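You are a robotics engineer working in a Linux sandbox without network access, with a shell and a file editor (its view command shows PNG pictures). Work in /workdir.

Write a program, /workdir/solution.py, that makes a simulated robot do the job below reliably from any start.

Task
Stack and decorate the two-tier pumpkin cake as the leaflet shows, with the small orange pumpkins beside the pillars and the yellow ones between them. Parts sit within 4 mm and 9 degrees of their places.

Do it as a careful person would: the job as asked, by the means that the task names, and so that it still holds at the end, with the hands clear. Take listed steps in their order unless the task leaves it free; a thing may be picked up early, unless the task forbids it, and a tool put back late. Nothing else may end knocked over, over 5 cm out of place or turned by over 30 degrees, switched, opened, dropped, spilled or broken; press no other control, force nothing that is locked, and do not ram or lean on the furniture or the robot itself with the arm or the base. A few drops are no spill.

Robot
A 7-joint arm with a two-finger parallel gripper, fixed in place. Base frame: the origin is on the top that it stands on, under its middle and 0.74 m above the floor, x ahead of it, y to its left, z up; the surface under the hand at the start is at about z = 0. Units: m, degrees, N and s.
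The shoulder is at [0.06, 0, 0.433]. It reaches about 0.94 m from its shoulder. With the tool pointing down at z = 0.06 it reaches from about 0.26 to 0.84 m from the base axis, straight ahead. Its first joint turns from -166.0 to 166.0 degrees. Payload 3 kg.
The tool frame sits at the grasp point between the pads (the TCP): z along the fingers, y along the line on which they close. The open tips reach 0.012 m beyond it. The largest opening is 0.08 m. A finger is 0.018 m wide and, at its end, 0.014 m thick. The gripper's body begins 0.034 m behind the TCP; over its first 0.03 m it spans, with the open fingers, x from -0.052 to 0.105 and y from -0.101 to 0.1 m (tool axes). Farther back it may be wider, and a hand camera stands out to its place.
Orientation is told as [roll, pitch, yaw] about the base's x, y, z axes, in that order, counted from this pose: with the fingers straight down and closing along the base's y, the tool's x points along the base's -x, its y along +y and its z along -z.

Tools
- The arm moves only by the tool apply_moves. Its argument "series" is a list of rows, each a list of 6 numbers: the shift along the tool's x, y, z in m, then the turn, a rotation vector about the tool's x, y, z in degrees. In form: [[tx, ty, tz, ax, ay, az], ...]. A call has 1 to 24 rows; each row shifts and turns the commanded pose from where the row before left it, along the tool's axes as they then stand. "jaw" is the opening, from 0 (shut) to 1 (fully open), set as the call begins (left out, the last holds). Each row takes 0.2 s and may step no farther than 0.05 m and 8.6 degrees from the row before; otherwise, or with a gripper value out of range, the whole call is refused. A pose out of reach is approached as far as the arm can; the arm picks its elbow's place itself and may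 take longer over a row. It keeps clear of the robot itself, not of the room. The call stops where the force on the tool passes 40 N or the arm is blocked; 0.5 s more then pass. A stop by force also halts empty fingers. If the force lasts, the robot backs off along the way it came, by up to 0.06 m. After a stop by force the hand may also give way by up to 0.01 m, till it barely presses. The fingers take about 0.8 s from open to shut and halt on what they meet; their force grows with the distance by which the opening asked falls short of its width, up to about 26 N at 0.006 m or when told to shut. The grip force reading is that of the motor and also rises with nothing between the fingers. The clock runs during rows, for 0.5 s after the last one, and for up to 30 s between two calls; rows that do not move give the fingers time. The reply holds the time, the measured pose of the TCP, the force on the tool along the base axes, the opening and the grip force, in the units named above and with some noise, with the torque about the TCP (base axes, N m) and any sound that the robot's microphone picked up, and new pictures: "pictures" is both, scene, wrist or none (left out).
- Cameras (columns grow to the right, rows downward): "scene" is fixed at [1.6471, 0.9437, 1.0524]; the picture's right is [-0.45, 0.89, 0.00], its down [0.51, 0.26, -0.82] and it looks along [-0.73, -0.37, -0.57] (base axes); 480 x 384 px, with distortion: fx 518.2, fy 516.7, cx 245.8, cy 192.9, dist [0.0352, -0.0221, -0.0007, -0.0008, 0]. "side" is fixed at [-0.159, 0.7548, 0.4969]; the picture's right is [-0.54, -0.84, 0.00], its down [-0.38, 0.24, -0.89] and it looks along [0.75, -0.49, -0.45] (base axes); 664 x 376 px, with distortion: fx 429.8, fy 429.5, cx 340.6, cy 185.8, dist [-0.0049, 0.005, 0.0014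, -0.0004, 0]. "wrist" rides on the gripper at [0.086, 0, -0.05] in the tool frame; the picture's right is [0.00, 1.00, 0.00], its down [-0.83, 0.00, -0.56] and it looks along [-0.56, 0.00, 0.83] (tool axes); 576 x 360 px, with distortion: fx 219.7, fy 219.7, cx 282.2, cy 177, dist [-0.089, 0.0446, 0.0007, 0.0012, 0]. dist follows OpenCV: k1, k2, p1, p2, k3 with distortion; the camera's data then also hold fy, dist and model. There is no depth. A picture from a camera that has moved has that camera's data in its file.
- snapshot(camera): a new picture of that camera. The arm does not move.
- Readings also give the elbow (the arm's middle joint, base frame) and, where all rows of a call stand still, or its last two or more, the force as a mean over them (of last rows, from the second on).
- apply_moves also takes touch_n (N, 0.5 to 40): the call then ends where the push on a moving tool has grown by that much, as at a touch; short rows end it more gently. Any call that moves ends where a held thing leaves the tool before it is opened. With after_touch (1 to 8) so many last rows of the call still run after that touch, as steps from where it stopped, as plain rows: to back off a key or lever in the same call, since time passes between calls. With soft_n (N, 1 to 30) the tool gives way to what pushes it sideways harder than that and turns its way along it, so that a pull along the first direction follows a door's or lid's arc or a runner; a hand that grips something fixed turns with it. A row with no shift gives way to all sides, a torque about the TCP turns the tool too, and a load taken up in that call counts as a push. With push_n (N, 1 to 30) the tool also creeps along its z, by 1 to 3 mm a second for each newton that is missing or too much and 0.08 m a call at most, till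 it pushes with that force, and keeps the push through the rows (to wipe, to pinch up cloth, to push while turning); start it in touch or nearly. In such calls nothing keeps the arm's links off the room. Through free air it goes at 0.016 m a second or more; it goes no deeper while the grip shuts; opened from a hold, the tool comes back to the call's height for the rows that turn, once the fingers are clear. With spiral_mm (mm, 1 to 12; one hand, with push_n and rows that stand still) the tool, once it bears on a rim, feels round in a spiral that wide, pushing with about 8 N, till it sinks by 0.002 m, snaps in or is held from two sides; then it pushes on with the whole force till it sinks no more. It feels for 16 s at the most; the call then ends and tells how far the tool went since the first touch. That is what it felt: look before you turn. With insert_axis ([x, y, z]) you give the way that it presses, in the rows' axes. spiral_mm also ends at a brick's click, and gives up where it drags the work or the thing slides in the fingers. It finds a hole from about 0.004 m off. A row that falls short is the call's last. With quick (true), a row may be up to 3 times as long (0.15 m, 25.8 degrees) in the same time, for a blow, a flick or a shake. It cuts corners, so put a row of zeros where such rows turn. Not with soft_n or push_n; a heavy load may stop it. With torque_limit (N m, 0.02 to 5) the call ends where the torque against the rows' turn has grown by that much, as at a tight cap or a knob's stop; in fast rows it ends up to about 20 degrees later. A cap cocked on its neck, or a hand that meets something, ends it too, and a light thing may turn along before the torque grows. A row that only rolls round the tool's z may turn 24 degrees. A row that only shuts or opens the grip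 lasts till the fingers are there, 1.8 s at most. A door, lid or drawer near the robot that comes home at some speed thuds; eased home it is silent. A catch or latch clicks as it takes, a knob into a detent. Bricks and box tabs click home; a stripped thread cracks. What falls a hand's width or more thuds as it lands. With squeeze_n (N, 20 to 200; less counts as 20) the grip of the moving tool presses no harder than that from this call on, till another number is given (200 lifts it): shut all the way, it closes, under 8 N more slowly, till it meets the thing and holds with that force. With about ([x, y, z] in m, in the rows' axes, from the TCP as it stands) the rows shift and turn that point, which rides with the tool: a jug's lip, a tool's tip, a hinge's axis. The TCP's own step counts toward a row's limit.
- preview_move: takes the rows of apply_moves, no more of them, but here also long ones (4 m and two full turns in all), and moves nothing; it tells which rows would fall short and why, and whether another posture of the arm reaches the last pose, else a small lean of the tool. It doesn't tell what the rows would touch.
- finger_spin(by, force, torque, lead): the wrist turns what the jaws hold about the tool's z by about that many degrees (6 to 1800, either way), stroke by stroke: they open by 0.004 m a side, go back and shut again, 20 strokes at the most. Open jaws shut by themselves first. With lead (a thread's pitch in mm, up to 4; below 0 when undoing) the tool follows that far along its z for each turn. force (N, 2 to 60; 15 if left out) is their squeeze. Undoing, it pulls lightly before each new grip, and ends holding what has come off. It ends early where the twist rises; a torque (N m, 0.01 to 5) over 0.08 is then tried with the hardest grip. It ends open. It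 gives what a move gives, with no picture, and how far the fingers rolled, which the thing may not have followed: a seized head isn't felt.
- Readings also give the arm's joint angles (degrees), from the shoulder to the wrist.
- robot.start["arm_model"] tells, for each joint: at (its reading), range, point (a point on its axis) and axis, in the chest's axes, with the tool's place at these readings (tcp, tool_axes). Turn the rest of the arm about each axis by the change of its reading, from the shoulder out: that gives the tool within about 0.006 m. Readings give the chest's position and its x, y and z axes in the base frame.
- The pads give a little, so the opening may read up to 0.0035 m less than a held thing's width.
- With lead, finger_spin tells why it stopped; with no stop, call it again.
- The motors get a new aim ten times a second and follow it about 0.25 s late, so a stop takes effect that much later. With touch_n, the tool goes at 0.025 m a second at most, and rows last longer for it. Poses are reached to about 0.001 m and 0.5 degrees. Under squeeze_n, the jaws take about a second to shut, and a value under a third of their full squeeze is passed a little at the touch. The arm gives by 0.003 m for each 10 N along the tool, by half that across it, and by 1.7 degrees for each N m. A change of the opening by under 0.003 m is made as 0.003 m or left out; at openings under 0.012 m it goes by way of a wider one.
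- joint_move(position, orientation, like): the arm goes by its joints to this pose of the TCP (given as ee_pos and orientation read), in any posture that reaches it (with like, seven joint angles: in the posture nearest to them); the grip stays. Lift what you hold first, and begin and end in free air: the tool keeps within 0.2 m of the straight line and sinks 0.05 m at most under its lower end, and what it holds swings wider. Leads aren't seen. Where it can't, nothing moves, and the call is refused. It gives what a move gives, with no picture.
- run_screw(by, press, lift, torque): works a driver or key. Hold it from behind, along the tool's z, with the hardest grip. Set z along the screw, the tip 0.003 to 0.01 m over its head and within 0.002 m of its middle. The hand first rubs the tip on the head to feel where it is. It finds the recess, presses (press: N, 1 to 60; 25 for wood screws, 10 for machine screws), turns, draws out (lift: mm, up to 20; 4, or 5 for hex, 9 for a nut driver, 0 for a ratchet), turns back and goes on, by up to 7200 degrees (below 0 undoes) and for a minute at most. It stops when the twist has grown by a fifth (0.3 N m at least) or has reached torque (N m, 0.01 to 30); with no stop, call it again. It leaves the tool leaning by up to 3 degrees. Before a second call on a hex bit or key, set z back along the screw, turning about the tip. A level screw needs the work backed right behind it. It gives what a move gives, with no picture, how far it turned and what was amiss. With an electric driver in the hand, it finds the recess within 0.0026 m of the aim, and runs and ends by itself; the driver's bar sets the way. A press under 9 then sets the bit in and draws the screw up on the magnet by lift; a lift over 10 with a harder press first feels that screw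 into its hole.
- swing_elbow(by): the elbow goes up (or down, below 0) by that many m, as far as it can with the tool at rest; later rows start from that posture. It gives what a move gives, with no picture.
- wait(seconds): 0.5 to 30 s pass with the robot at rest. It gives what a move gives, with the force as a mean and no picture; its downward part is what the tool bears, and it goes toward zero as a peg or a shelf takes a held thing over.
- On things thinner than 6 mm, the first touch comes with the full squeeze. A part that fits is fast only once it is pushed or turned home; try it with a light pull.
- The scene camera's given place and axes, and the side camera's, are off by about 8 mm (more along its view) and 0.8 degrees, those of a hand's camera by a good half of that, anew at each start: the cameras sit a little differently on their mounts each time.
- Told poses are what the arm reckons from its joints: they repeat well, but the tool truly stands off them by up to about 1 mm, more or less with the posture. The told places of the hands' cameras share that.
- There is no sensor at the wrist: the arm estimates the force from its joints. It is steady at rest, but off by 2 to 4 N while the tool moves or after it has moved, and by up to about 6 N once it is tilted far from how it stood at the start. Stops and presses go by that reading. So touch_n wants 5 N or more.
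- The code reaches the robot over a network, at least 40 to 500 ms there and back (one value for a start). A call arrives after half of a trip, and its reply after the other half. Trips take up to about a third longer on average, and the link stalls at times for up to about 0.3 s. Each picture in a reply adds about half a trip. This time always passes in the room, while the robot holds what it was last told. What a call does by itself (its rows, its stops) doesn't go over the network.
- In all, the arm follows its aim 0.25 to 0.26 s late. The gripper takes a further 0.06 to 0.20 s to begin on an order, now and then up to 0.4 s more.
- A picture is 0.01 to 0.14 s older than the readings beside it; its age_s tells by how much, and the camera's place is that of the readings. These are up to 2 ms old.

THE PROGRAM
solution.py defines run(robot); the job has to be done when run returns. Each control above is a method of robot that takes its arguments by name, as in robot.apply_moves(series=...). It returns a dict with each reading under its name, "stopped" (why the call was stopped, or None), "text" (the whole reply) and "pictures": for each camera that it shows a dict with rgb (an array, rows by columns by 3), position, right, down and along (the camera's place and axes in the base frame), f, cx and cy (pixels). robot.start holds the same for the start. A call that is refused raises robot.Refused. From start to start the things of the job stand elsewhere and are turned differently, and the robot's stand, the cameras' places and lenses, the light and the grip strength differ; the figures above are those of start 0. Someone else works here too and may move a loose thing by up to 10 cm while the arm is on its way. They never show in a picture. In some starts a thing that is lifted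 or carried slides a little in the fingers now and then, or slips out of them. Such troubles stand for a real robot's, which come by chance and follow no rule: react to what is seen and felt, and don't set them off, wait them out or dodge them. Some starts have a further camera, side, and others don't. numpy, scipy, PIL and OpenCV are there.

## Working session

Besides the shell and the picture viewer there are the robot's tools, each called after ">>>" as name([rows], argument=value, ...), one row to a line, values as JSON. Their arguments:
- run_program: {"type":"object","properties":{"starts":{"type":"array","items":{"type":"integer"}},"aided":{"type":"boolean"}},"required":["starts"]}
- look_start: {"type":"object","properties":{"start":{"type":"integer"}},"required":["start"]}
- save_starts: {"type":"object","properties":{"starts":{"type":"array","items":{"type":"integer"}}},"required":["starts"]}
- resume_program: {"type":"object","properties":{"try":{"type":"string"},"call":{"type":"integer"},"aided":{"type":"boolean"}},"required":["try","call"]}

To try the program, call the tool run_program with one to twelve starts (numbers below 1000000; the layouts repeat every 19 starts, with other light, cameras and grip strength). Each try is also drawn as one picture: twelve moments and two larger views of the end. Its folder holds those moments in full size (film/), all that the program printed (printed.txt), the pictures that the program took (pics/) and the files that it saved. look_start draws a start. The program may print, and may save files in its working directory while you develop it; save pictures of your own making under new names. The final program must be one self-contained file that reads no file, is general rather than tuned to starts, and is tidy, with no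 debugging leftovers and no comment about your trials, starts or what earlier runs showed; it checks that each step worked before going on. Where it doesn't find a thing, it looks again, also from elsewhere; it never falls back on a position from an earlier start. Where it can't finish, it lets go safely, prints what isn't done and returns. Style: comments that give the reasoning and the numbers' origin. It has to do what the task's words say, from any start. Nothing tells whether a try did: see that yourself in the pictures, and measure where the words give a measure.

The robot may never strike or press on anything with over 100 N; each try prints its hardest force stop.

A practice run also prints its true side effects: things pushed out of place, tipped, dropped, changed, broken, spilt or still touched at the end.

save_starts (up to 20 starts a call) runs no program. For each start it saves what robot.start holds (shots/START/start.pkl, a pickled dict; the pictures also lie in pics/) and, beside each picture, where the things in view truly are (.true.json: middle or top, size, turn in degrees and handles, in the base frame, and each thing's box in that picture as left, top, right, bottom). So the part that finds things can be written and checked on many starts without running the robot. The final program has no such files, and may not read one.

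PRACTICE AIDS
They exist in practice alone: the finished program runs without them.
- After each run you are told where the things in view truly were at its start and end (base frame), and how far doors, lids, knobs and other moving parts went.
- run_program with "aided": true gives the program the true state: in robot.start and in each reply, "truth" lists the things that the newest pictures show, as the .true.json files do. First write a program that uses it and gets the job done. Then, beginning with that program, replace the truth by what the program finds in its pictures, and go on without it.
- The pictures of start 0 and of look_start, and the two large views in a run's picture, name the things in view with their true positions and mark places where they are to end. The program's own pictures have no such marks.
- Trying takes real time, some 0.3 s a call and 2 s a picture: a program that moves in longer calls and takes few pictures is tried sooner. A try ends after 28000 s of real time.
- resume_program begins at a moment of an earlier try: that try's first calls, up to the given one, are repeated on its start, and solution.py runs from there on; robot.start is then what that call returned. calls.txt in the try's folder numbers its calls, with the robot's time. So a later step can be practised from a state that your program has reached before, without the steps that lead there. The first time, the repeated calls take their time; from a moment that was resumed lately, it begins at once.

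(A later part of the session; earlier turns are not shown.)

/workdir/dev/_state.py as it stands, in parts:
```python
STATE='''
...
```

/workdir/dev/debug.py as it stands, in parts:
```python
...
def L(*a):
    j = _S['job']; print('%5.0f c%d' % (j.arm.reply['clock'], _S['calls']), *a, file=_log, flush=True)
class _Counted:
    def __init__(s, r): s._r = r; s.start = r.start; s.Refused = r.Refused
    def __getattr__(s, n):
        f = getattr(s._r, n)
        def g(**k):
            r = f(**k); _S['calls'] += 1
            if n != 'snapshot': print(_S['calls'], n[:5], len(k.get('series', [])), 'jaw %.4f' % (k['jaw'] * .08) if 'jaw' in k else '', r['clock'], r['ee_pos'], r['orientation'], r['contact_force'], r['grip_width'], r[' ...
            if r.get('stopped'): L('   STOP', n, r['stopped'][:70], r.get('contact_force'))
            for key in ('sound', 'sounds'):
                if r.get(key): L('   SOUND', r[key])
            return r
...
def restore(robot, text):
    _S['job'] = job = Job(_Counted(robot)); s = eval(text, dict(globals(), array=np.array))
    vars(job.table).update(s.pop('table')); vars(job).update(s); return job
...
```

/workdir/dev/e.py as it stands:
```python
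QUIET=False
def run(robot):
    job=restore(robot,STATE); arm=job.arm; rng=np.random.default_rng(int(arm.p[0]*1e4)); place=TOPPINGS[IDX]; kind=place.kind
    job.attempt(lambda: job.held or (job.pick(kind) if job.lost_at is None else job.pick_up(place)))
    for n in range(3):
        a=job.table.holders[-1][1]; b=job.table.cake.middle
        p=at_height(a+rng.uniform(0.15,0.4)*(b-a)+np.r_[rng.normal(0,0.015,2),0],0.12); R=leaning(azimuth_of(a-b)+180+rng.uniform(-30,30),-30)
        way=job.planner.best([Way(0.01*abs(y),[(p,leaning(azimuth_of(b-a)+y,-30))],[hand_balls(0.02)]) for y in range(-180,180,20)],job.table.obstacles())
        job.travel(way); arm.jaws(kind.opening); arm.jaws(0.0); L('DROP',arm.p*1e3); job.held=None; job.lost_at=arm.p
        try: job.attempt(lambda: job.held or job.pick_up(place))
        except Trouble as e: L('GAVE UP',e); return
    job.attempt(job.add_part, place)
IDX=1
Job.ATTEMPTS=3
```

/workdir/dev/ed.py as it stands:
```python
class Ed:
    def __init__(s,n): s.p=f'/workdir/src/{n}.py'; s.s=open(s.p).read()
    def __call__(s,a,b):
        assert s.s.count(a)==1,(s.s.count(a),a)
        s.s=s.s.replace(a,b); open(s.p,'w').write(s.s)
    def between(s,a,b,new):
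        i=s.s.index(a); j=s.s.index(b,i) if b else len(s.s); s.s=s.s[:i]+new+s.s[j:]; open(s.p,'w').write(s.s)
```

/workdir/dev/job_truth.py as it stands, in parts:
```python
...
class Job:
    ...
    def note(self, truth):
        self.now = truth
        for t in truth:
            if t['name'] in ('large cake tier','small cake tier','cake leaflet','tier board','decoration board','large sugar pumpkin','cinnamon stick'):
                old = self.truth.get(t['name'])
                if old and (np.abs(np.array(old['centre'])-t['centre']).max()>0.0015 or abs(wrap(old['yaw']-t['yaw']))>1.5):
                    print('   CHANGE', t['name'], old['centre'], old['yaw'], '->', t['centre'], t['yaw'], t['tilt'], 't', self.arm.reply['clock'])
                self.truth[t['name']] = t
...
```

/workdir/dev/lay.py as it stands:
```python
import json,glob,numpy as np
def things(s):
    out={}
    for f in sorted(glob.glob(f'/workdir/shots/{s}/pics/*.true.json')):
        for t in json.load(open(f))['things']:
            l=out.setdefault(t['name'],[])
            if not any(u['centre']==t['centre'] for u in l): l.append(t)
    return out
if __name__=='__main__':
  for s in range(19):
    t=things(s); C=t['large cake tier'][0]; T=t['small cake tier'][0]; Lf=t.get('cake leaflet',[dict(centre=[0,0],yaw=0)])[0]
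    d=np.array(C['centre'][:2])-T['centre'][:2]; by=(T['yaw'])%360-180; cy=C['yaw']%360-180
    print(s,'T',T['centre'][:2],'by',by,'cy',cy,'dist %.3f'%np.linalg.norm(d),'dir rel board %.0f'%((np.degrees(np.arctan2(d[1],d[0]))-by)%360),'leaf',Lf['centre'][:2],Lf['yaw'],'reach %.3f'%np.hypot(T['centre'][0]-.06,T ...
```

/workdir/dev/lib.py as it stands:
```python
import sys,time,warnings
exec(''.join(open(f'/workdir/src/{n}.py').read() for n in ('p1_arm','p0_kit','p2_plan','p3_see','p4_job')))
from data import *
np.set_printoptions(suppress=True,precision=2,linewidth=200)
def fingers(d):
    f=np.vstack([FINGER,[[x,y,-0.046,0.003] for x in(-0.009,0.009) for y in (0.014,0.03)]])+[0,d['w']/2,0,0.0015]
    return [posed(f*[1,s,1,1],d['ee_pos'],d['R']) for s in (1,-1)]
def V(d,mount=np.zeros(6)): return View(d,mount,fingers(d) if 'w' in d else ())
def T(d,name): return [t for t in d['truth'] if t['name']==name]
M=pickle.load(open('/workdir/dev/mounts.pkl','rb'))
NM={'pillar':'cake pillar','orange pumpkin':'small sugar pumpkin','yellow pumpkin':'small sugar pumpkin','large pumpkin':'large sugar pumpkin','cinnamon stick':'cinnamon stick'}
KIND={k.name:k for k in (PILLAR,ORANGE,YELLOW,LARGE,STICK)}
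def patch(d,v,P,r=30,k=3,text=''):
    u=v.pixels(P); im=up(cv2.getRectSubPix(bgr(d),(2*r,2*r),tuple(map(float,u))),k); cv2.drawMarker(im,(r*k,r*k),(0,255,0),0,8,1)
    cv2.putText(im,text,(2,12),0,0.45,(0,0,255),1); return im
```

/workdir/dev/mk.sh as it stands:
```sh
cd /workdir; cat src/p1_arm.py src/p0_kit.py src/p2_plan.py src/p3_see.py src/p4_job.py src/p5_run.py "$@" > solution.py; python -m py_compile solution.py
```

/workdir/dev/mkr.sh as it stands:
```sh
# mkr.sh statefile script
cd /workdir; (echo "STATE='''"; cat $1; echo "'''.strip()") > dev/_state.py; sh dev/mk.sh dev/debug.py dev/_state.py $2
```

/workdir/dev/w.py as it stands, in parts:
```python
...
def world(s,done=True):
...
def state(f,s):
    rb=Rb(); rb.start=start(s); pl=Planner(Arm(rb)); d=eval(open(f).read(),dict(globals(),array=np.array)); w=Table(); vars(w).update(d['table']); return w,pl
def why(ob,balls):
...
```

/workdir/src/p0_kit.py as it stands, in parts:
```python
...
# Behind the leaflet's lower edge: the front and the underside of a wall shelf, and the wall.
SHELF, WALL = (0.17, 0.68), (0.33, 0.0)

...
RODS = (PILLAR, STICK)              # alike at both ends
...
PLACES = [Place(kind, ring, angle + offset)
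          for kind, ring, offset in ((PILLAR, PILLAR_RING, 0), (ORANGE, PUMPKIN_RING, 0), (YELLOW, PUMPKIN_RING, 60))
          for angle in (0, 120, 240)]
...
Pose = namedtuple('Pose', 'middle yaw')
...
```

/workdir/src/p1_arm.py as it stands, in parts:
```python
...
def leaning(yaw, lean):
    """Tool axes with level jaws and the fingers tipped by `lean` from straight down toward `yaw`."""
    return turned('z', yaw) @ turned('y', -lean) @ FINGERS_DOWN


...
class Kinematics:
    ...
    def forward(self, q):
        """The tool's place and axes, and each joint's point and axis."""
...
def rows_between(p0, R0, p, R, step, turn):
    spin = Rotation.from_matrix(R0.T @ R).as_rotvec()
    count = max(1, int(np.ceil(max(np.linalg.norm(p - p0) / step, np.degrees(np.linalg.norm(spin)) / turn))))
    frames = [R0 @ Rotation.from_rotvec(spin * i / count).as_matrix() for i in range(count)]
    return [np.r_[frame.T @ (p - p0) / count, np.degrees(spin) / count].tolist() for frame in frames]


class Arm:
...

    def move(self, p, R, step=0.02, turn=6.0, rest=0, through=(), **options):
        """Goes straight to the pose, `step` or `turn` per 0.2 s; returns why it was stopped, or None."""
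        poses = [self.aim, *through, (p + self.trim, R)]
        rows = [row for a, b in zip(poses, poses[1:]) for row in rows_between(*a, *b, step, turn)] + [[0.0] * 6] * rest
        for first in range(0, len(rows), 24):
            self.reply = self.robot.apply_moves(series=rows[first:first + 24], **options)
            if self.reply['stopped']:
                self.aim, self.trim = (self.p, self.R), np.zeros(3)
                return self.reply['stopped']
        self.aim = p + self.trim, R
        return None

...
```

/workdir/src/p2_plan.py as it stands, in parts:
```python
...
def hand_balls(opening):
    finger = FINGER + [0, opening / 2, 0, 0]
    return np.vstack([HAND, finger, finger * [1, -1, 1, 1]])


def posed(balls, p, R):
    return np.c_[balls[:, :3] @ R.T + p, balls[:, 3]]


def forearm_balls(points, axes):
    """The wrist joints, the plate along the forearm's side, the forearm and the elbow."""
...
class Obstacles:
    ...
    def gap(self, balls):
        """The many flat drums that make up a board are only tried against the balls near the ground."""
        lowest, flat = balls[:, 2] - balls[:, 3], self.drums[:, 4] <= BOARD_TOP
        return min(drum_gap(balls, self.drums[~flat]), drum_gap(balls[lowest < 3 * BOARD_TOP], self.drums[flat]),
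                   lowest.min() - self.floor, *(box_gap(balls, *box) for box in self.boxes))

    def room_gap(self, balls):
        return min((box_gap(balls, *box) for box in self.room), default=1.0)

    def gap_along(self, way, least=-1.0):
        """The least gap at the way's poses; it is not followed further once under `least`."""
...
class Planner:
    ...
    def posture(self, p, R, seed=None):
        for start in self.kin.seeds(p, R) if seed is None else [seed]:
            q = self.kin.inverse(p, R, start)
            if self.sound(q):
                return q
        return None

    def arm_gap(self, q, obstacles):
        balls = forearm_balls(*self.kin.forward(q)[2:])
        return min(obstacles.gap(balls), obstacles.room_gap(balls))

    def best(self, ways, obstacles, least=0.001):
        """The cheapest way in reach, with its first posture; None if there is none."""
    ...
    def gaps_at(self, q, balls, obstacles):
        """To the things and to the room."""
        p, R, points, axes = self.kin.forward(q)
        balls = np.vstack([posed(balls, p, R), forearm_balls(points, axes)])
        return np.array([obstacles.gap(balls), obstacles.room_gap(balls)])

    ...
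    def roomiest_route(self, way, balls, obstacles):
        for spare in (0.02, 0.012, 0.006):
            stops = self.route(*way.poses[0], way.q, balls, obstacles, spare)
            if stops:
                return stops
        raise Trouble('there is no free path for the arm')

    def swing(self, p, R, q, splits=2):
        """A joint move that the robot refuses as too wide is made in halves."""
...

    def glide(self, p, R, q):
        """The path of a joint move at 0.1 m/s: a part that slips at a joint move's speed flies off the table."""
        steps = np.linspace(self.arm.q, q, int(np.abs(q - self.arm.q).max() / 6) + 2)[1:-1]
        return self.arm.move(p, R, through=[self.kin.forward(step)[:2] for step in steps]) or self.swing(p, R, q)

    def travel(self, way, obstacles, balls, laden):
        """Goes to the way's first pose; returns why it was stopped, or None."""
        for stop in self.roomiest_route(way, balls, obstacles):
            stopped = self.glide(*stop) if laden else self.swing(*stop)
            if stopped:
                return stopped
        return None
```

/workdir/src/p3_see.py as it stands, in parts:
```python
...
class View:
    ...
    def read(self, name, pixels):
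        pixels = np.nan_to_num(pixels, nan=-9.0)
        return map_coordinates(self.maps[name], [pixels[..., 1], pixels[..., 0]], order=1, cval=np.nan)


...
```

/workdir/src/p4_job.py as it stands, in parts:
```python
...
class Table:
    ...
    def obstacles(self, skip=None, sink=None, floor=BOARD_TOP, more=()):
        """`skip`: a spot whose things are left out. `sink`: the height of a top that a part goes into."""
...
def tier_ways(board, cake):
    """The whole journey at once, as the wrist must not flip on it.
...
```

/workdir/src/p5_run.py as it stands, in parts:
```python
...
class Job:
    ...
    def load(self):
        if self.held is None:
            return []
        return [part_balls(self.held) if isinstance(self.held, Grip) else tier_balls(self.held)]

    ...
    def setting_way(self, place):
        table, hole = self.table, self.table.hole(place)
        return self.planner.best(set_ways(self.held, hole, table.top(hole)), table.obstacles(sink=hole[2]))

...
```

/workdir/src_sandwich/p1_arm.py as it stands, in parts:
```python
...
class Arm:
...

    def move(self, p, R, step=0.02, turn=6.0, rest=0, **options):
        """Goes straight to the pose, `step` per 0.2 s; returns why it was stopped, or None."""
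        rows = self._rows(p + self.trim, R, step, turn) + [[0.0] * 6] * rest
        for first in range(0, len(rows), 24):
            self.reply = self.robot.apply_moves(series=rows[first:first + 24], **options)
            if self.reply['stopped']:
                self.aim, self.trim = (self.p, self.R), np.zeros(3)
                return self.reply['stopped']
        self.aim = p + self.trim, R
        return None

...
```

```bash
cd /workdir; sed -n '26,29p;49,57p;69,72p;85,88p' runs/195_start208/all.txt | cut -c1-125
```

```text
26 apply 3 jaw 0.0145 659.1 [0.2169, 0.2687, 0.0281] [0.2, -24.0, -133.4] [1.1, 0.4, 1.3] 0.0139 0.0 
27 apply 3 jaw 0.0110 660.4 [0.2168, 0.2687, 0.0281] [0.2, -24.0, -133.4] [1.1, 0.4, 1.2] 0.0111 0.0 
28 apply 3 jaw 0.0000 662.1 [0.2168, 0.2687, 0.028] [0.2, -24.0, -133.4] [1.2, 0.4, 1.3] 0.0063 20.7 
29 apply 4  663.5 [0.2163, 0.2687, 0.0476] [0.2, -23.9, -133.4] [-0.2, 1.3, 0.1] 0.0063 21.4 
49 apply 9  728.5 [0.0556, 0.307, 0.0142] [0.2, 6.0, -125.3] [1.3, 0.2, 1.6] 0.024 0.0 
50 apply 3 jaw 0.0175 730.0 [0.0556, 0.307, 0.0142] [0.2, 6.0, -125.3] [1.4, 0.2, 1.7] 0.018 0.0 
51 apply 3 jaw 0.0110 731.4 [0.0556, 0.307, 0.0142] [0.2, 6.0, -125.3] [1.2, 0.2, 1.7] 0.0111 0.1 
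52 apply 3 jaw 0.0000 733.1 [0.0556, 0.307, 0.0141] [0.2, 6.0, -125.3] [1.3, 0.2, 1.7] 0.006 22.3 
53 apply 4  734.5 [0.0555, 0.3068, 0.0336] [0.2, 6.0, -125.3] [0.8, 0.5, -1.3] 0.006 21.4 
54 apply 3  735.8 [0.0546, 0.307, 0.084] [0.2, 6.0, -125.3] [0.9, 0.3, -0.4] 0.006 21.6 
55 apply 12  745.5 [0.0636, 0.3556, 0.2194] [0.1, 5.9, -125.2] [0.3, -0.2, 0.4] 0.006 21.5 
56 joint 0  746.8 [0.0632, 0.3567, 0.2195] [0.1, 5.9, -125.3] [0.7, -0.7, 0.5] 0.006 22.6 
57 apply 24  750.1 [0.2607, 0.4179, 0.2275] [-0.5, 5.0, 167.4] [0.4, -0.9, 0.3] 0.0 1.0 stopped in row 14: the held thing lef
69 apply 9  803.8 [0.3064, 0.4419, 0.0177] [0.0, 42.0, 13.7] [2.0, 1.3, 2.7] 0.0359 0.1 
70 apply 3 jaw 0.0233 805.5 [0.3064, 0.4417, 0.0176] [0.0, 42.1, 13.7] [1.6, 0.6, 2.0] 0.023 0.1 
71 apply 3 jaw 0.0110 807.1 [0.3064, 0.4417, 0.0176] [0.0, 42.1, 13.7] [1.5, 0.8, 2.1] 0.0111 0.1 
72 apply 3 jaw 0.0000 809.0 [0.3076, 0.4419, 0.0177] [0.0, 42.0, 13.7] [3.5, 0.7, 2.9] 0.0 3.7 
85 apply 9  866.2 [0.2991, 0.4482, 0.0172] [0.1, 41.9, 36.5] [1.5, 0.0, 1.9] 0.0449 0.1 
86 apply 3 jaw 0.0282 867.9 [0.299, 0.4481, 0.0171] [0.1, 41.8, 36.5] [1.4, 0.0, 1.8] 0.0281 0.0 
87 apply 3 jaw 0.0110 869.5 [0.2991, 0.4479, 0.0172] [0.1, 41.9, 36.5] [1.7, -0.2, 1.9] 0.0109 0.2 
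88 apply 3 jaw 0.0000 871.0 [0.2989, 0.4483, 0.0171] [0.1, 41.8, 36.5] [1.3, 0.6, 1.2] 0.0 11.2 
```

```bash
cd /workdir/dev; python - <<'E'
from ed import Ed
e=Ed('p4_job')
e('''"""The tips pass its middle by 2 mm at least; along a rod, the lower corners of leaning tips will do."""''',
'''"""The tips pass its middle by 2 mm at least. In line with a rod, the lower corners of leaning tips will do."""''')
e("""        R = leaning(yaw + turn, lean)
        shortest = 0.01 + 0.009 * abs(np.tan(np.radians(lean))) * (kind in RODS)
""","""        R, in_line = leaning(yaw + turn, lean), kind in RODS and abs(held_axis @ axis) > 0.99
        shortest = 0.01 + 0.009 * abs(np.tan(np.radians(lean))) * in_line
""")
E
cd ..; echo "QUIET=False" > dev/e.py; sh dev/mk.sh dev/debug.py dev/e.py
```

```text
(no output)
```

>>> run_program(starts=[213,214,215,216,217], aided=true)

```text
start 213: the program ran to its end; ended at 732 s after 440 calls; force stops 0; side effects: none; picture: runs/196_start213/film.png
truly, at the start (base frame, m): cake pillar middle [0.699, 0.398, 0.07], turned 180.0 degrees; cake pillar middle [0.764, 0.398, 0.07], turned 180.0 degrees; cake pillar middle [0.829, 0.397, 0.07], turned 180.0 degrees; small sugar pumpkin middle [0.262, 0.381, 0.036], turned 177.0 degrees; small sugar pumpkin middle [0.197, 0.384, 0.036], turned 177.0 degrees; small sugar pumpkin middle [0.194, 0.319, 0.036], turned 177.0 degrees; small sugar pumpkin middle [0.259, 0.316, 0.036], turned 177.0 degrees; small sugar pumpkin middle [0.132, 0.387, 0.036], turned 177.0 degrees; small sugar pumpkin middle [0.129, 0.322, 0.036], turned 177.0 degrees; small cake tier middle [0.763, 0.248, 0.073], turned 180.0 degrees; large sugar pumpkin middle [0.23, 0.223, 0.041],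 turned 177.0 degrees; cinnamon stick middle [0.145, 0.227, 0.032], turned 177.0 degrees; cake leaflet middle [0.504, -0.032, 0.133], turned 176.0 degrees; large cake tier middle [0.465, 0.255, 0.039], turned -180.0 degrees
truly, at the end (base frame, m): cake pillar middle [0.504, 0.277, 0.07], turned -99.0 degrees; cake pillar middle [0.427, 0.277, 0.07], turned -105.0 degrees; cake pillar middle [0.465, 0.209, 0.07], turned -117.0 degrees; small sugar pumpkin middle [0.535, 0.296, 0.08], turned 107.0 degrees; small sugar pumpkin middle [0.465, 0.336, 0.08], turned -172.0 degrees; small sugar pumpkin middle [0.465, 0.174, 0.08], turned -18.0 degrees; small sugar pumpkin middle [0.395, 0.215, 0.08], turned 163.0 degrees; small sugar pumpkin middle [0.394, 0.296, 0.08], turned -153.0 degrees; small sugar pumpkin middle [0.535, 0.215, 0.08], turned 42.0 degrees; small cake tier middle [0.464, 0.255, 0.148], turned -60.0 degrees; large sugar pumpkin middle [0.465, 0.255, 0.188], turned 98.0 degrees; cinnamon stick middle [0.465, 0.255, 0.221], turned -177.0 degrees; large cake tier middle [0.465, 0.255, 0.039], turned -180.0 degrees; cake leaflet middle [0.504, -0.032, 0.133], turned 176.0 degrees; decoration board middle [0.192, 0.274, 0.017], turned 177.0 degrees; tier board middle [0.763, 0.283, 0.026], turned 180.0 degrees
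TROUBLE come_over the arm was stopped (stopped in row 7: the arm was blocked (

start 214: the program ran to its end; ended at 661 s after 400 calls; force stops 0; side effects: none; picture: runs/196_start214/film.png
truly, at the start (base frame, m): cake pillar middle [0.706, 0.359, 0.07], turned -179.0 degrees; cake pillar middle [0.771, 0.36, 0.07], turned -179.0 degrees; cake pillar middle [0.836, 0.362, 0.07], turned -179.0 degrees; small sugar pumpkin middle [0.221, 0.42, 0.036], turned -168.0 degrees; small sugar pumpkin middle [0.157, 0.407, 0.036], turned -168.0 degrees; small sugar pumpkin middle [0.17, 0.343, 0.036], turned -168.0 degrees; small sugar pumpkin middle [0.234, 0.356, 0.036], turned -168.0 degrees; small sugar pumpkin middle [0.093, 0.394, 0.036], turned -168.0 degrees; small sugar pumpkin middle [0.106, 0.33, 0.036], turned -168.0 degrees; small cake tier middle [0.775, 0.211, 0.073], turned -179.0 degrees; large sugar pumpkin middle [0.228, 0.258, 0.041], turned -168.0 degrees; cinnamon stick middle [0.145, 0.241, 0.032], turned -168.0 degrees; decoration board middle [0.179, 0.299, 0.017], turned -168.0 degrees; large cake tier middle [0.465, 0.255, 0.039], turned -180.0 degrees
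truly, at the end (base frame, m): cake pillar middle [0.465, 0.21, 0.07], turned -86.0 degrees; cake pillar middle [0.504, 0.277, 0.07], turned -123.0 degrees; cake pillar middle [0.426, 0.277, 0.07], turned -134.0 degrees; small sugar pumpkin middle [0.465, 0.174, 0.08], turned 28.0 degrees; small sugar pumpkin middle [0.536, 0.215, 0.08], turned 77.0 degrees; small sugar pumpkin middle [0.395, 0.295, 0.08], turned -109.0 degrees; small sugar pumpkin middle [0.465, 0.336, 0.08], turned -159.0 degrees; small sugar pumpkin middle [0.535, 0.295, 0.08], turned 136.0 degrees; small sugar pumpkin middle [0.395, 0.214, 0.08], turned 72.0 degrees; small cake tier middle [0.464, 0.255, 0.148], turned -60.0 degrees; large sugar pumpkin middle [0.465, 0.255, 0.188], turned -149.0 degrees; cinnamon stick middle [0.465, 0.255, 0.221], turned -139.0 degrees; large cake tier middle [0.465, 0.255, 0.039], turned -180.0 degrees; cake leaflet middle [0.494, -0.033, 0.133], turned 177.0 degrees; decoration board middle [0.179, 0.299, 0.017], turned -168.0 degrees; tier board middle [0.774, 0.246, 0.026], turned -179.0 degrees

start 215: the program ran to its end; ended at 589 s after 402 calls; force stops 0; side effects: none; picture: runs/196_start215/film.png
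truly, at the start (base frame, m): cake pillar middle [0.676, 0.378, 0.07], turned -177.0 degrees; cake pillar middle [0.741, 0.381, 0.07], turned -177.0 degrees; cake pillar middle [0.805, 0.385, 0.07], turned -177.0 degrees; small sugar pumpkin middle [0.255, 0.394, 0.036], turned -174.0 degrees; small sugar pumpkin middle [0.19, 0.387, 0.036], turned -174.0 degrees; small sugar pumpkin middle [0.197, 0.322, 0.036], turned -174.0 degrees; small sugar pumpkin middle [0.262, 0.33, 0.036], turned -174.0 degrees; small sugar pumpkin middle [0.126, 0.38, 0.036], turned -174.0 degrees; small sugar pumpkin middle [0.133, 0.315, 0.036], turned -174.0 degrees; small cake tier middle [0.749, 0.232, 0.073], turned -177.0 degrees; large sugar pumpkin middle [0.248, 0.232, 0.041], turned -174.0 degrees; cinnamon stick middle [0.163, 0.223, 0.032], turned -174.0 degrees; large cake tier middle [0.465, 0.255, 0.039], turned -180.0 degrees; cake leaflet middle [0.462, -0.028, 0.133], turned 179.0 degrees; tier board middle [0.747, 0.267, 0.026], turned -177.0 degrees; decoration board middle [0.203, 0.278, 0.017], turned -174.0 degrees
truly, at the end (base frame, m): cake pillar middle [0.426, 0.278, 0.07], turned -92.0 degrees; cake pillar middle [0.465, 0.21, 0.07], turned -120.0 degrees; cake pillar middle [0.504, 0.278, 0.07], turned -112.0 degrees; small sugar pumpkin middle [0.395, 0.295, 0.08], turned 171.0 degrees; small sugar pumpkin middle [0.395, 0.214, 0.08], turned 156.0 degrees; small sugar pumpkin middle [0.536, 0.296, 0.08], turned 153.0 degrees; small sugar pumpkin middle [0.535, 0.214, 0.08], turned 142.0 degrees; small sugar pumpkin middle [0.465, 0.174, 0.08], turned 37.0 degrees; small sugar pumpkin middle [0.465, 0.337, 0.08], turned 162.0 degrees; small cake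 tier middle [0.464, 0.256, 0.148], turned -60.0 degrees; large sugar pumpkin middle [0.464, 0.256, 0.188], turned 122.0 degrees; cinnamon stick middle [0.464, 0.254, 0.221], turned 127.0 degrees; large cake tier middle [0.465, 0.255, 0.039], turned -180.0 degrees; cake leaflet middle [0.462, -0.028, 0.133], turned 179.0 degrees; tier board middle [0.747, 0.266, 0.026], turned -177.0 degrees; decoration board middle [0.203, 0.278, 0.017], turned -174.0 degrees

start 216: the program ran to its end; ended at 944 s after 422 calls; force stops 0; side effects: cake pumpkin on the floor; picture: runs/196_start216/film.png
truly, at the start (base frame, m): cake pillar middle [0.664, 0.368, 0.07], turned -169.0 degrees; cake pillar middle [0.728, 0.381, 0.07], turned -169.0 degrees; cake pillar middle [0.791, 0.394, 0.07], turned -169.0 degrees; small sugar pumpkin middle [0.207, 0.406, 0.036], turned -164.0 degrees; small sugar pumpkin middle [0.145, 0.388, 0.036], turned -164.0 degrees; small sugar pumpkin middle [0.163, 0.326, 0.036], turned -164.0 degrees; small sugar pumpkin middle [0.226, 0.344, 0.036], turned -164.0 degrees; small sugar pumpkin middle [0.083, 0.37, 0.036], turned -164.0 degrees; small sugar pumpkin middle [0.101, 0.307, 0.036], turned -164.0 degrees; small cake tier middle [0.757, 0.234, 0.073], turned -169.0 degrees; large sugar pumpkin middle [0.228, 0.246, 0.041], turned -164.0 degrees; cinnamon stick middle [0.147, 0.222, 0.032], turned -164.0 degrees; decoration board middle [0.176, 0.282, 0.017], turned -164.0 degrees
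truly, at the end (base frame, m): cake pillar middle [0.504, 0.277, 0.07], turned -47.0 degrees; cake pillar middle [0.425, 0.278, 0.07], turned -116.0 degrees; cake pillar middle [0.465, 0.21, 0.07], turned -99.0 degrees; small sugar pumpkin middle [2.021, 2.005, -0.73], turned 42.0 degrees; small sugar pumpkin middle [0.145, 0.388, 0.036], turned -164.0 degrees; small sugar pumpkin middle [0.535, 0.295, 0.08], turned 147.0 degrees; small sugar pumpkin middle [0.226, 0.344, 0.036], turned -164.0 degrees; small sugar pumpkin middle [0.465, 0.174, 0.08], turned -2.0 degrees; small sugar pumpkin middle [0.101, 0.307, 0.036], turned -164.0 degrees; small cake tier middle [0.757, 0.234, 0.073], turned -169.0 degrees; large sugar pumpkin middle [0.229, 0.246, 0.041], turned -164.0 degrees; cinnamon stick middle [0.147, 0.222, 0.032], turned -164.0 degrees; decoration board middle [0.176, 0.282, 0.017], turned -164.0 degrees; large cake tier middle [0.465, 0.255, 0.039], turned 180.0 degrees
TROUBLE come_over the arm was stopped (stopped in row 4: the arm was blocked (
TROUBLE pick the orange pumpkin is not in the fingers
TROUBLE find_fallen no orange pumpkin was found
TROUBLE find_fallen no orange pumpkin was found
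TROUBLE find_fallen no orange pumpkin was found
TROUBLE find_fallen no orange pumpkin was found
TROUBLE find_fallen no orange pumpkin was found
TROUBLE find_fallen no orange pumpkin was found
TROUBLE find_fallen no orange pumpkin was found
TROUBLE find_fallen no orange pumpkin was found
Stopped: no orange pumpkin was found. Not done: orange pumpkin, yellow pumpkin, yellow pumpkin, yellow pumpkin, large pumpkin, cinnamon stick, small tier

start 217: the program ran to its end; ended at 732 s after 431 calls; force stops 0; side effects: none; picture: runs/196_start217/film.png
truly, at the start (base frame, m): cake pillar middle [0.686, 0.39, 0.07], turned 174.0 degrees; cake pillar middle [0.75, 0.383, 0.07], turned 174.0 degrees; cake pillar middle [0.815, 0.376, 0.07], turned 174.0 degrees; small sugar pumpkin middle [0.258, 0.399, 0.036], turned 172.0 degrees; small sugar pumpkin middle [0.194, 0.408, 0.036], turned 172.0 degrees; small sugar pumpkin middle [0.185, 0.343, 0.036], turned 172.0 degrees; small sugar pumpkin middle [0.249, 0.334, 0.036], turned 172.0 degrees; small sugar pumpkin middle [0.13, 0.416, 0.036], turned 172.0 degrees; small sugar pumpkin middle [0.121, 0.352, 0.036], turned 172.0 degrees; small cake tier middle [0.734, 0.234, 0.073], turned 174.0 degrees; large sugar pumpkin middle [0.212, 0.244, 0.041], turned 172.0 degrees; cinnamon stick middle [0.128, 0.255, 0.032], turned 172.0 degrees; cake leaflet middle [0.448, -0.025, 0.133], turned 177.0 degrees; large cake tier middle [0.465, 0.255, 0.039], turned -180.0 degrees; tier board middle [0.738, 0.268, 0.026], turned 174.0 degrees; decoration board middle [0.179, 0.299, 0.017], turned 172.0 degrees
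truly, at the end (base frame, m): cake pillar middle [0.466, 0.21, 0.07], turned -102.0 degrees; cake pillar middle [0.504, 0.278, 0.07], turned -139.0 degrees; cake pillar middle [0.427, 0.277, 0.07], turned -68.0 degrees; small sugar pumpkin middle [0.465, 0.174, 0.08], turned -7.0 degrees; small sugar pumpkin middle [0.536, 0.214, 0.08], turned 67.0 degrees; small sugar pumpkin middle [0.395, 0.295, 0.08], turned -114.0 degrees; small sugar pumpkin middle [0.465, 0.336, 0.08], turned -177.0 degrees; small sugar pumpkin middle [0.535, 0.296, 0.08], turned 178.0 degrees; small sugar pumpkin middle [0.395, 0.214, 0.08], turned 128.0 degrees; small cake tier middle [0.465, 0.255, 0.148], turned -60.0 degrees; large sugar pumpkin middle [0.466, 0.255, 0.188], turned 92.0 degrees; cinnamon stick middle [0.466, 0.254, 0.221], turned 129.0 degrees; large cake tier middle [0.465, 0.255, 0.039], turned -180.0 degrees; cake leaflet middle [0.448, -0.025, 0.133], turned 177.0 degrees; tier board middle [0.738, 0.268, 0.026], turned 174.0 degrees; decoration board middle [0.179, 0.299, 0.017], turned 172.0 degrees
TROUBLE stack_tier there is no free way to the small tier
TROUBLE stack_tier there is no free way to the small tier
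```

```bash
cd /workdir/runs; for s in 213 216; do grep -B3 -A2 "blocked" 196_start$s/all.txt | cut -c1-140; grep -B2 "STOP.*blocked" 196_start$s/log.txt | cut -c1-170; done; echo; grep -B4 -A3 "left th" 196_start216/all.txt | cut -c1-140; grep -A12 "no free way to the small" 196_start217/log.txt | grep -v back_off | cut -c1-160 | head -20
```

```text
80 apply 3  136.2 [0.8298, 0.397, 0.1304] [0.2, -25.1, 30.0] [2.0, 0.2, -1.7] 0.0151 33.9 
81 apply 3  137.5 [0.8296, 0.3965, 0.1791] [0.2, -25.0, 30.0] [1.5, -0.6, 0.6] 0.0151 33.7 
82 apply 24  143.3 [0.555, 0.2593, 0.2219] [2.3, -23.8, 80.4] [3.0, 1.5, -0.4] 0.0151 34.0 
83 apply 7  146.0 [0.4941, 0.2365, 0.21] [0.9, -25.0, 87.1] [1.6, -0.4, -1.1] 0.0151 34.1 stopped in row 7: the arm was blocked (f
84 apply 17  150.1 [0.4729, 0.2804, 0.4136] [0.2, 17.9, 75.0] [1.6, -1.3, -0.9] 0.0151 34.5 
85 joint 0  152.1 [0.4721, 0.2812, 0.4139] [0.1, 17.9, 75.0] [2.1, 0.5, -1.5] 0.0151 33.9 
  123 c73 set_in [ 0.6 -0. ] [0.012, 0.127] 0
  138 c81 pick pillar 0.0151 [27. 72.  0. 49.  2. 35. -4.]
  143 c83    STOP apply_moves stopped in row 7: the arm was blocked (forearm on something outside);  [1.6, -0.4, -1.1]
21 apply 3  47.6 [0.6642, 0.3688, 0.1298] [0.1, -15.1, -0.1] [-0.3, -2.0, -1.7] 0.0143 36.0 
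22 apply 3  49.0 [0.664, 0.3688, 0.1798] [0.0, -15.0, -0.1] [-1.1, -1.4, -1.2] 0.0143 36.3 
23 apply 24  55.1 [0.5001, 0.2305, 0.2146] [2.9, -11.2, 102.5] [-0.8, -0.9, -1.3] 0.0143 35.7 
24 apply 4  57.6 [0.4746, 0.2269, 0.2089] [0.7, -14.2, 115.8] [-1.2, -0.4, -2.6] 0.0143 36.3 stopped in row 4: the arm was blocked (f
25 apply 18  62.1 [0.4659, 0.2832, 0.4136] [0.3, 18.1, 90.2] [-0.6, -0.4, -0.8] 0.0143 36.3 
26 joint 0  64.5 [0.4658, 0.2831, 0.4134] [0.0, 17.7, 90.1] [1.2, -0.5, -0.7] 0.0143 36.0 
   34 c14 look_at_boards [] 11 True pics 7
   49 c22 pick pillar 0.0143 [ 33.  42.  -1.  99. -16.  27.  46.]
   55 c24    STOP apply_moves stopped in row 4: the arm was blocked (forearm on something outside);  [-1.2, -0.4, -2.6]

120 apply 2  234.5 [0.2069, 0.4124, 0.0702] [0.2, 15.1, 105.1] [-0.6, -1.6, -0.1] 0.0395 0.1 
121 apply 4  236.2 [0.2086, 0.4063, 0.0464] [0.2, 15.1, 105.0] [-0.4, 0.2, 0.1] 0.0395 0.1 
122 apply 3 jaw 0.0000 237.8 [0.2085, 0.4062, 0.0461] [0.2, 15.1, 105.0] [-0.3, 0.1, 0.3] 0.024 36.0 
123 apply 4  239.4 [0.2087, 0.4061, 0.0679] [0.2, 15.1, 105.0] [-0.2, -0.1, -1.3] 0.0239 36.5 
124 apply 3  240.9 [0.2085, 0.4061, 0.112] [0.2, 15.1, 105.0] [-0.6, -0.4, 0.0] 0.0 28.4 stopped in row 3: the held thing left th
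125 apply 3 jaw 0.0400 243.1 [0.2085, 0.4062, 0.112] [0.2, 15.1, 105.0] [-0.3, -1.1, 0.2] 0.04 0.1 
126 joint 0  244.2 [0.2048, 0.4218, 0.1039] [0.3, 15.1, 105.0] [0.3, -0.8, 1.2] 0.04 0.1 
127 apply 1  245.3 [0.205, 0.4216, 0.1041] [0.2, 15.1, 105.0] [0.5, -0.8, 1.1] 0.04 0.0 
  447 c275 TROUBLE in stack_tier there is no free way to the small tier pic 35
  457 c277 overview [462.4 251.4   0. ] [452.5  76.3   0. ] [99, 127]
  459 c279 locate_cake [465.2 254.7   0. ] 29.6
  468 c283 look_at_boards [] 2 True pics 40
  473 c285 locate_cake [465.4 254.    0. ] 29.6
  478 c288 measure_tier [-0.3  0.1  0. ] 83.5 ([0.734, 0.234, 0.073], 174.0, 0)
  478 c288 TROUBLE in stack_tier there is no free way to the small tier pic 41
  487 c290 overview [462.3 251.2   0. ] [452.1  75.9   0. ] [99, 127]
  490 c292 locate_cake [465.2 254.5   0. ] 29.7
  498 c296 look_at_boards [] 2 True pics 46
  501 c298 locate_cake [465.7 254.2   0. ] 149.7
  506 c301 measure_tier [-0.1  0.1  0. ] 83.5 ([0.734, 0.234, 0.073], 174.0, 0)
  530 c312 measure_tier [-4.5 -5.2  0. ] 83.5 ([0.729, 0.229, 0.073], 175.0, 0)
  576 c340 sandwich_force 0.0475 0.048 2.8
  579 c342 sight_held_tier [  0.8 -27.8  43.2] [-0.1 57.3  1.4] 80 0.0483 3.4 ([0.741, 0.241, 0.082], 174.0, 19) [ 13.  51.  -1. 106. 142.  53. -75.]
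  581 c344 sight_held_tier [  1.2 -27.7  43.1] [-0.1 57.3  1.6] 80 0.0483 4.1 ([0.742, 0.242, 0.09], 174.0, 19) [ 13.  50.  -1. 106. 142.  54. -75.]
  584 c346 sight_held_tier [  1.  -28.2  43.4] [-0.2 57.3  1.9] 80 0.0483 3.7 ([0.743, 0.242, 0.11], 175.0, 16) [ 12.  48.  -0. 108. 143.  57. -76.]
  588 c348 sight_held_tier [  1.  -28.1  43.3] [-0.2 57.3  2.1] 80 0.0483 4.1 ([0.742, 0.242, 0.21], 175.0, 16) [ 12.  35.   0. 115. 140.  51. -71.]
```

```bash
cd /workdir; ls runs/196_start213/state0[78]*; sed -i "s/r\['grip_force'\], (r.get('stopped') or '')\[:40\]/r['grip_force'], (r.get('stopped') or '')[:40], [round(a) for a in r['joint angles']]/" dev/debug.py; cat > dev/e.py <<'E'
QUIET=False
def run(robot):
    job=restore(robot,STATE); arm=job.arm; pl=job.planner; place=PLACES[2]
    way=job.setting_way(place); balls=np.vstack([hand_balls(arm.width),*job.load()]); ob=job.table.obstacles()
    print(np.round(arm.q)); q0=arm.q
    for p,R,q in pl.roomiest_route(way,balls,ob):
        steps=np.linspace(arm.q,q,7)[1:]
        for s in steps:
            st=arm.move(*pl.kin.forward(s)[:2]); print(np.round(s),np.round(arm.q),np.round(np.array(arm.reply['elbow'])*1e3),np.round(pl.gaps_at(arm.q,balls,ob)*1e3),np.round(pl.gaps_at(s,balls,ob)*1e3),st and st[:30])
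            if st: return
E
sh dev/mkr.sh runs/196_start213/state081_set_in.txt dev/e.py
```

```text
runs/196_start213/state073_add_part.txt
runs/196_start213/state081_set_in.txt
runs/196_start213/state083_survey.txt
```

>>> resume_program(try="196_start213", call=81, aided=true)

```text
start 213: the program ran to its end; ended at 148 s after 6 calls; force stops 0; side effects: cake pillar is still touched; picture: runs/197_start213/film.png
truly, at the start (base frame, m): cake pillar middle [0.699, 0.398, 0.07], turned 180.0 degrees; cake pillar middle [0.764, 0.398, 0.07], turned 180.0 degrees; cake pillar middle [0.829, 0.397, 0.07], turned 180.0 degrees; small sugar pumpkin middle [0.262, 0.381, 0.036], turned 177.0 degrees; small sugar pumpkin middle [0.197, 0.384, 0.036], turned 177.0 degrees; small sugar pumpkin middle [0.194, 0.319, 0.036], turned 177.0 degrees; small sugar pumpkin middle [0.259, 0.316, 0.036], turned 177.0 degrees; small sugar pumpkin middle [0.132, 0.387, 0.036], turned 177.0 degrees; small sugar pumpkin middle [0.129, 0.322, 0.036], turned 177.0 degrees; small cake tier middle [0.763, 0.248, 0.073], turned 180.0 degrees; large sugar pumpkin middle [0.23, 0.223, 0.041], turned 177.0 degrees; cinnamon stick middle [0.145, 0.227, 0.032], turned 177.0 degrees; cake leaflet middle [0.504, -0.032, 0.133], turned 176.0 degrees; large cake tier middle [0.465, 0.255, 0.039], turned -180.0 degrees
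truly, at the end (base frame, m): cake pillar middle [0.504, 0.277, 0.07], turned -99.0 degrees; cake pillar middle [0.427, 0.277, 0.07], turned -105.0 degrees; cake pillar middle [0.492, 0.237, 0.167], turned -123.0 degrees; small sugar pumpkin middle [0.262, 0.381, 0.036], turned 177.0 degrees; small sugar pumpkin middle [0.197, 0.384, 0.036], turned 177.0 degrees; small sugar pumpkin middle [0.194, 0.319, 0.036], turned 177.0 degrees; small sugar pumpkin middle [0.259, 0.316, 0.036], turned 177.0 degrees; small sugar pumpkin middle [0.132, 0.387, 0.036], turned 177.0 degrees; small sugar pumpkin middle [0.129, 0.322, 0.036], turned 177.0 degrees; small cake tier middle [0.763, 0.248, 0.073], turned 180.0 degrees; large sugar pumpkin middle [0.23, 0.223, 0.041], turned 177.0 degrees; cinnamon stick middle [0.145, 0.227, 0.032], turned 177.0 degrees; large cake tier middle [0.465, 0.255, 0.039], turned -180.0 degrees; cake leaflet middle [0.504, -0.032, 0.133], turned 176.0 degrees; tier board middle [0.763, 0.283, 0.026], turned 180.0 degrees; decoration board middle [0.192, 0.274, 0.017], turned 177.0 degrees
[27. 72.  0. 49.  2. 35. -4.]
[ 27.  61.   0.  65.  11.  33. -23.] [ 22.  61.   7.  66.   2.  32. -19.] [349. 129. 515.] [ 67. 181.] [ 65. 189.] None
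[ 27.  51.   0.  81.  21.  32. -43.] [ 16.  51.  14.  82.   2.  30. -32.] [340. 100. 569.] [ 62. 125.] [ 61. 146.] None
[ 26.  40.   0.  98.  31.  30. -62.] [  7.  42.  22.  99.   4.  27. -45.] [323.  63. 616.] [62. 69.] [ 61. 109.] None
[ 26.  29.   0. 114.  40.  29. -81.] [ -4.  33.  31. 117.   8.  22. -58.] [295.  25. 659.] [70. 14.] [70. 80.] None
[  26.   19.    0.  130.   50.   27. -100.] [-20.  26.  44. 134.  14.  18. -74.] [257. -11. 693.] [ 31. -32.] [32. 55.] None
[  26.    8.    0.  146.   60.   26. -119.] [-31.  23.  55. 145.  19.  13. -85.] [238. -28. 705.] [ 26. -51.] [38. 29.] stopped in row 5: the arm was
```

```bash
cd /workdir/dev; python - <<'E'
from ed import Ed
e=Ed('p2_plan')
e.between("    def glide(","    def travel(",'''    def creep(self, p, R, q):
        """In joint moves of 5 cm, which stay near 0.1 m/s: a part that slips from a fast hand flies off the table.

        Rows would be as slow, but let the elbow drift off the path that was checked.
        """
        count = int(max(np.linalg.norm(p - self.arm.p) / 0.05, np.abs(q - self.arm.q).max() / 25)) + 1
        for step in np.linspace(self.arm.q, q, count + 1)[1:-1]:
            stopped = self.swing(*self.kin.forward(step)[:2], step)
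            if stopped:
                return stopped
        return self.swing(p, R, q)

''')
e("self.glide(*stop)","self.creep(*stop)")
e=Ed('p1_arm')
e("rest=0, through=(), **options):","rest=0, **options):")
e("""        poses = [self.aim, *through, (p + self.trim, R)]
        rows = [row for a, b in zip(poses, poses[1:]) for row in rows_between(*a, *b, step, turn)] + [[0.0] * 6] * rest
""","""        rows = rows_between(*self.aim, p + self.trim, R, step, turn) + [[0.0] * 6] * rest
""")
s=open('debug.py').read()
s=s.replace("            if r.get('stopped'): L(","""            j = _S['job']
            if j and j.table.leaflet and j.table.cake and _S['calls'] > 3 and n != 'snapshot':
                ob = j.table.obstacles(); b = forearm_balls(*j.planner.kin.forward(np.array(r['joint angles']))[2:]); gg = (ob.gap(b), ob.room_gap(b))
                if gg[0] < 0.003 or gg[1] < -0.005: L('   TIGHT', n[:5], np.round(np.array(gg) * 1e3), r['joint angles'])
            if r.get('stopped'): L(""")
open('debug.py','w').write(s)
E
grep -n "through" ../src/*.py; ls ../runs/196_start217/state2[67]*; cat > t39.py <<'E'
from w import *
import glob
w,pl=state(glob.glob('/workdir/runs/196_start217/state275_survey.txt')[0],217%19)
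ob=w.obstacles(skip=w.board.middle,floor=-0.01); print(w.board,w.cake)
seen={}
for way in tier_ways(w.board,w.cake):
    j=way.note; gs=[ob.gap(posed(b,*p)) for p,b in zip(way.poses,way.balls)]; i=int(np.argmin(gs)); qs=[]; msg='ok'
    if gs[i]<-0.006: continue
    for k,(p,R) in enumerate(way.poses):
        q=pl.posture(p,R,qs[-1] if qs else None)
        if q is None: msg='ik%d'%k; break
        if pl.arm_gap(q,ob)<0.0035: msg='arm%d %.0f'%(k,pl.arm_gap(q,ob)*1e3); break
        qs.append(q)
    seen.setdefault((round(j.azimuth),round(j.offset)),[]).append('%.1f@%d%s %s'%(gs[i]*1e3,i,why(ob,posed(way.balls[i],*way.poses[i]))[3:7].strip(),msg))
for k,v in seen.items():
    if not all(x.endswith('ik0') for x in v): print(k,sorted(set(v))[:4])
E
python t39.py | cut -c1-130
```

```text
../src/p4_job.py:273:    """The pose of the open hand whose lower pad's heel is `reach` from the axis through `middle`."""
../runs/196_start217/state270_stack_tier.txt
../runs/196_start217/state272_take_tier.txt
../runs/196_start217/state275_survey.txt
Pose(middle=array([0.73, 0.23, 0.  ]), yaw=np.float64(83.50421415155654)) Disc(middle=array([0.47, 0.25, 0.  ]), yaw=np.float64(29
(100, 76) ['0.7@3r12 ik1']
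(104, 80) ['1.8@2r12 ik6']
(207, 63) ['8.8@1r103 ik1']
(210, 66) ['18.8@1r103 ik3']
(213, 69) ['23.9@4r103 arm14 -3', '23.9@4r103 arm15 -2', '23.9@4r103 ik13']
(216, 72) ['2.2@26r90 ik14', '23.9@4r103 arm14 -5', '23.9@4r103 arm15 -1', '23.9@4r103 ik13']
(220, 76) ['18.5@26r90 arm14 -15', '18.5@26r90 ik26', '23.9@4r103 arm14 -7', '23.9@4r103 arm14 3']
(224, 80) ['14.6@25box arm14 -16', '14.6@25box arm25 3', '23.9@4r103 arm13 2', '23.9@4r103 arm14 3']
```

```bash
cd /workdir/dev; sed -i 's/^SHELF, WALL = (0.17, 0.68)/SHELF, WALL = (0.18, 0.68)/' ../src/p0_kit.py; cat > t40.py <<'E'
from w import *
rng=np.random.default_rng(1)
for s in range(int(sys.argv[1]),19,2):
    out=[]
    for n in range(2):
        w,pl=world(s); w.leaflet=Pose(w.leaflet.middle+np.r_[rng.normal(0,0.005,2),0],w.leaflet.yaw+rng.normal(0,1)); w.board=Pose(w.board.middle+np.r_[rng.normal(0,0.001,2),0],w.board.yaw+rng.normal(0,0.5))
        ob=w.obstacles(skip=w.board.middle,floor=-0.01); way=pl.best(tier_ways(w.board,w.cake),ob,0.0005)
        if way is None: out.append('NONE'); continue
        qs=[]
        for p,R in way.poses: qs.append(pl.posture(p,R,qs[-1] if qs else None))
        out.append('o%d g%.0f a%.0f m%.0f'%(way.note.offset,ob.gap_along(way)*1e3,min(pl.arm_gap(q,ob) for q in qs)*1e3,min(map(pl.kin.margin,qs))))
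    print(s,', '.join(out),end=' | ')
E
python t40.py 0 > o1.txt & python t40.py 1 > o2.txt; wait; cat o1.txt o2.txt; cd ..; echo "QUIET=False" > dev/e.py; sh dev/mk.sh dev/debug.py dev/e.py
```

```text
0 o60 g18 a8 m10, o60 g18 a9 m11 | 2 o69 g24 a14 m7, o69 g24 a17 m8 | 4 o63 g24 a30 m7, o63 g24 a26 m7 | 6 o60 g24 a24 m7, o60 g24 a20 m7 | 8 o69 g24 a14 m6, o69 g24 a24 m6 | 10 o76 g24 a13 m8, o76 g24 a10 m8 | 12 o60 g24 a33 m9, o60 g24 a39 m9 | 14 o54 g13 a23 m35, o57 g9 a29 m35 | 16 o60 g24 a11 m10, o60 g24 a13 m9 | 18 o60 g24 a16 m5, o60 g24 a15 m5 | 1 o60 g24 a59 m23, o60 g24 a63 m23 | 3 o60 g24 a25 m10, o60 g24 a28 m10 | 5 o60 g24 a21 m8, o60 g24 a17 m9 | 7 o60 g22 a42 m19, o60 g21 a39 m19 | 9 o60 g14 a61 m7, o60 g16 a68 m8 | 11 o60 g24 a17 m19, o60 g24 a14 m20 | 13 o69 g18 a16 m7, o69 g18 a23 m8 | 15 o60 g24 a40 m32, o60 g24 a43 m29 | 17 o60 g19 a56 m33, o60 g11 a56 m31 | 
```

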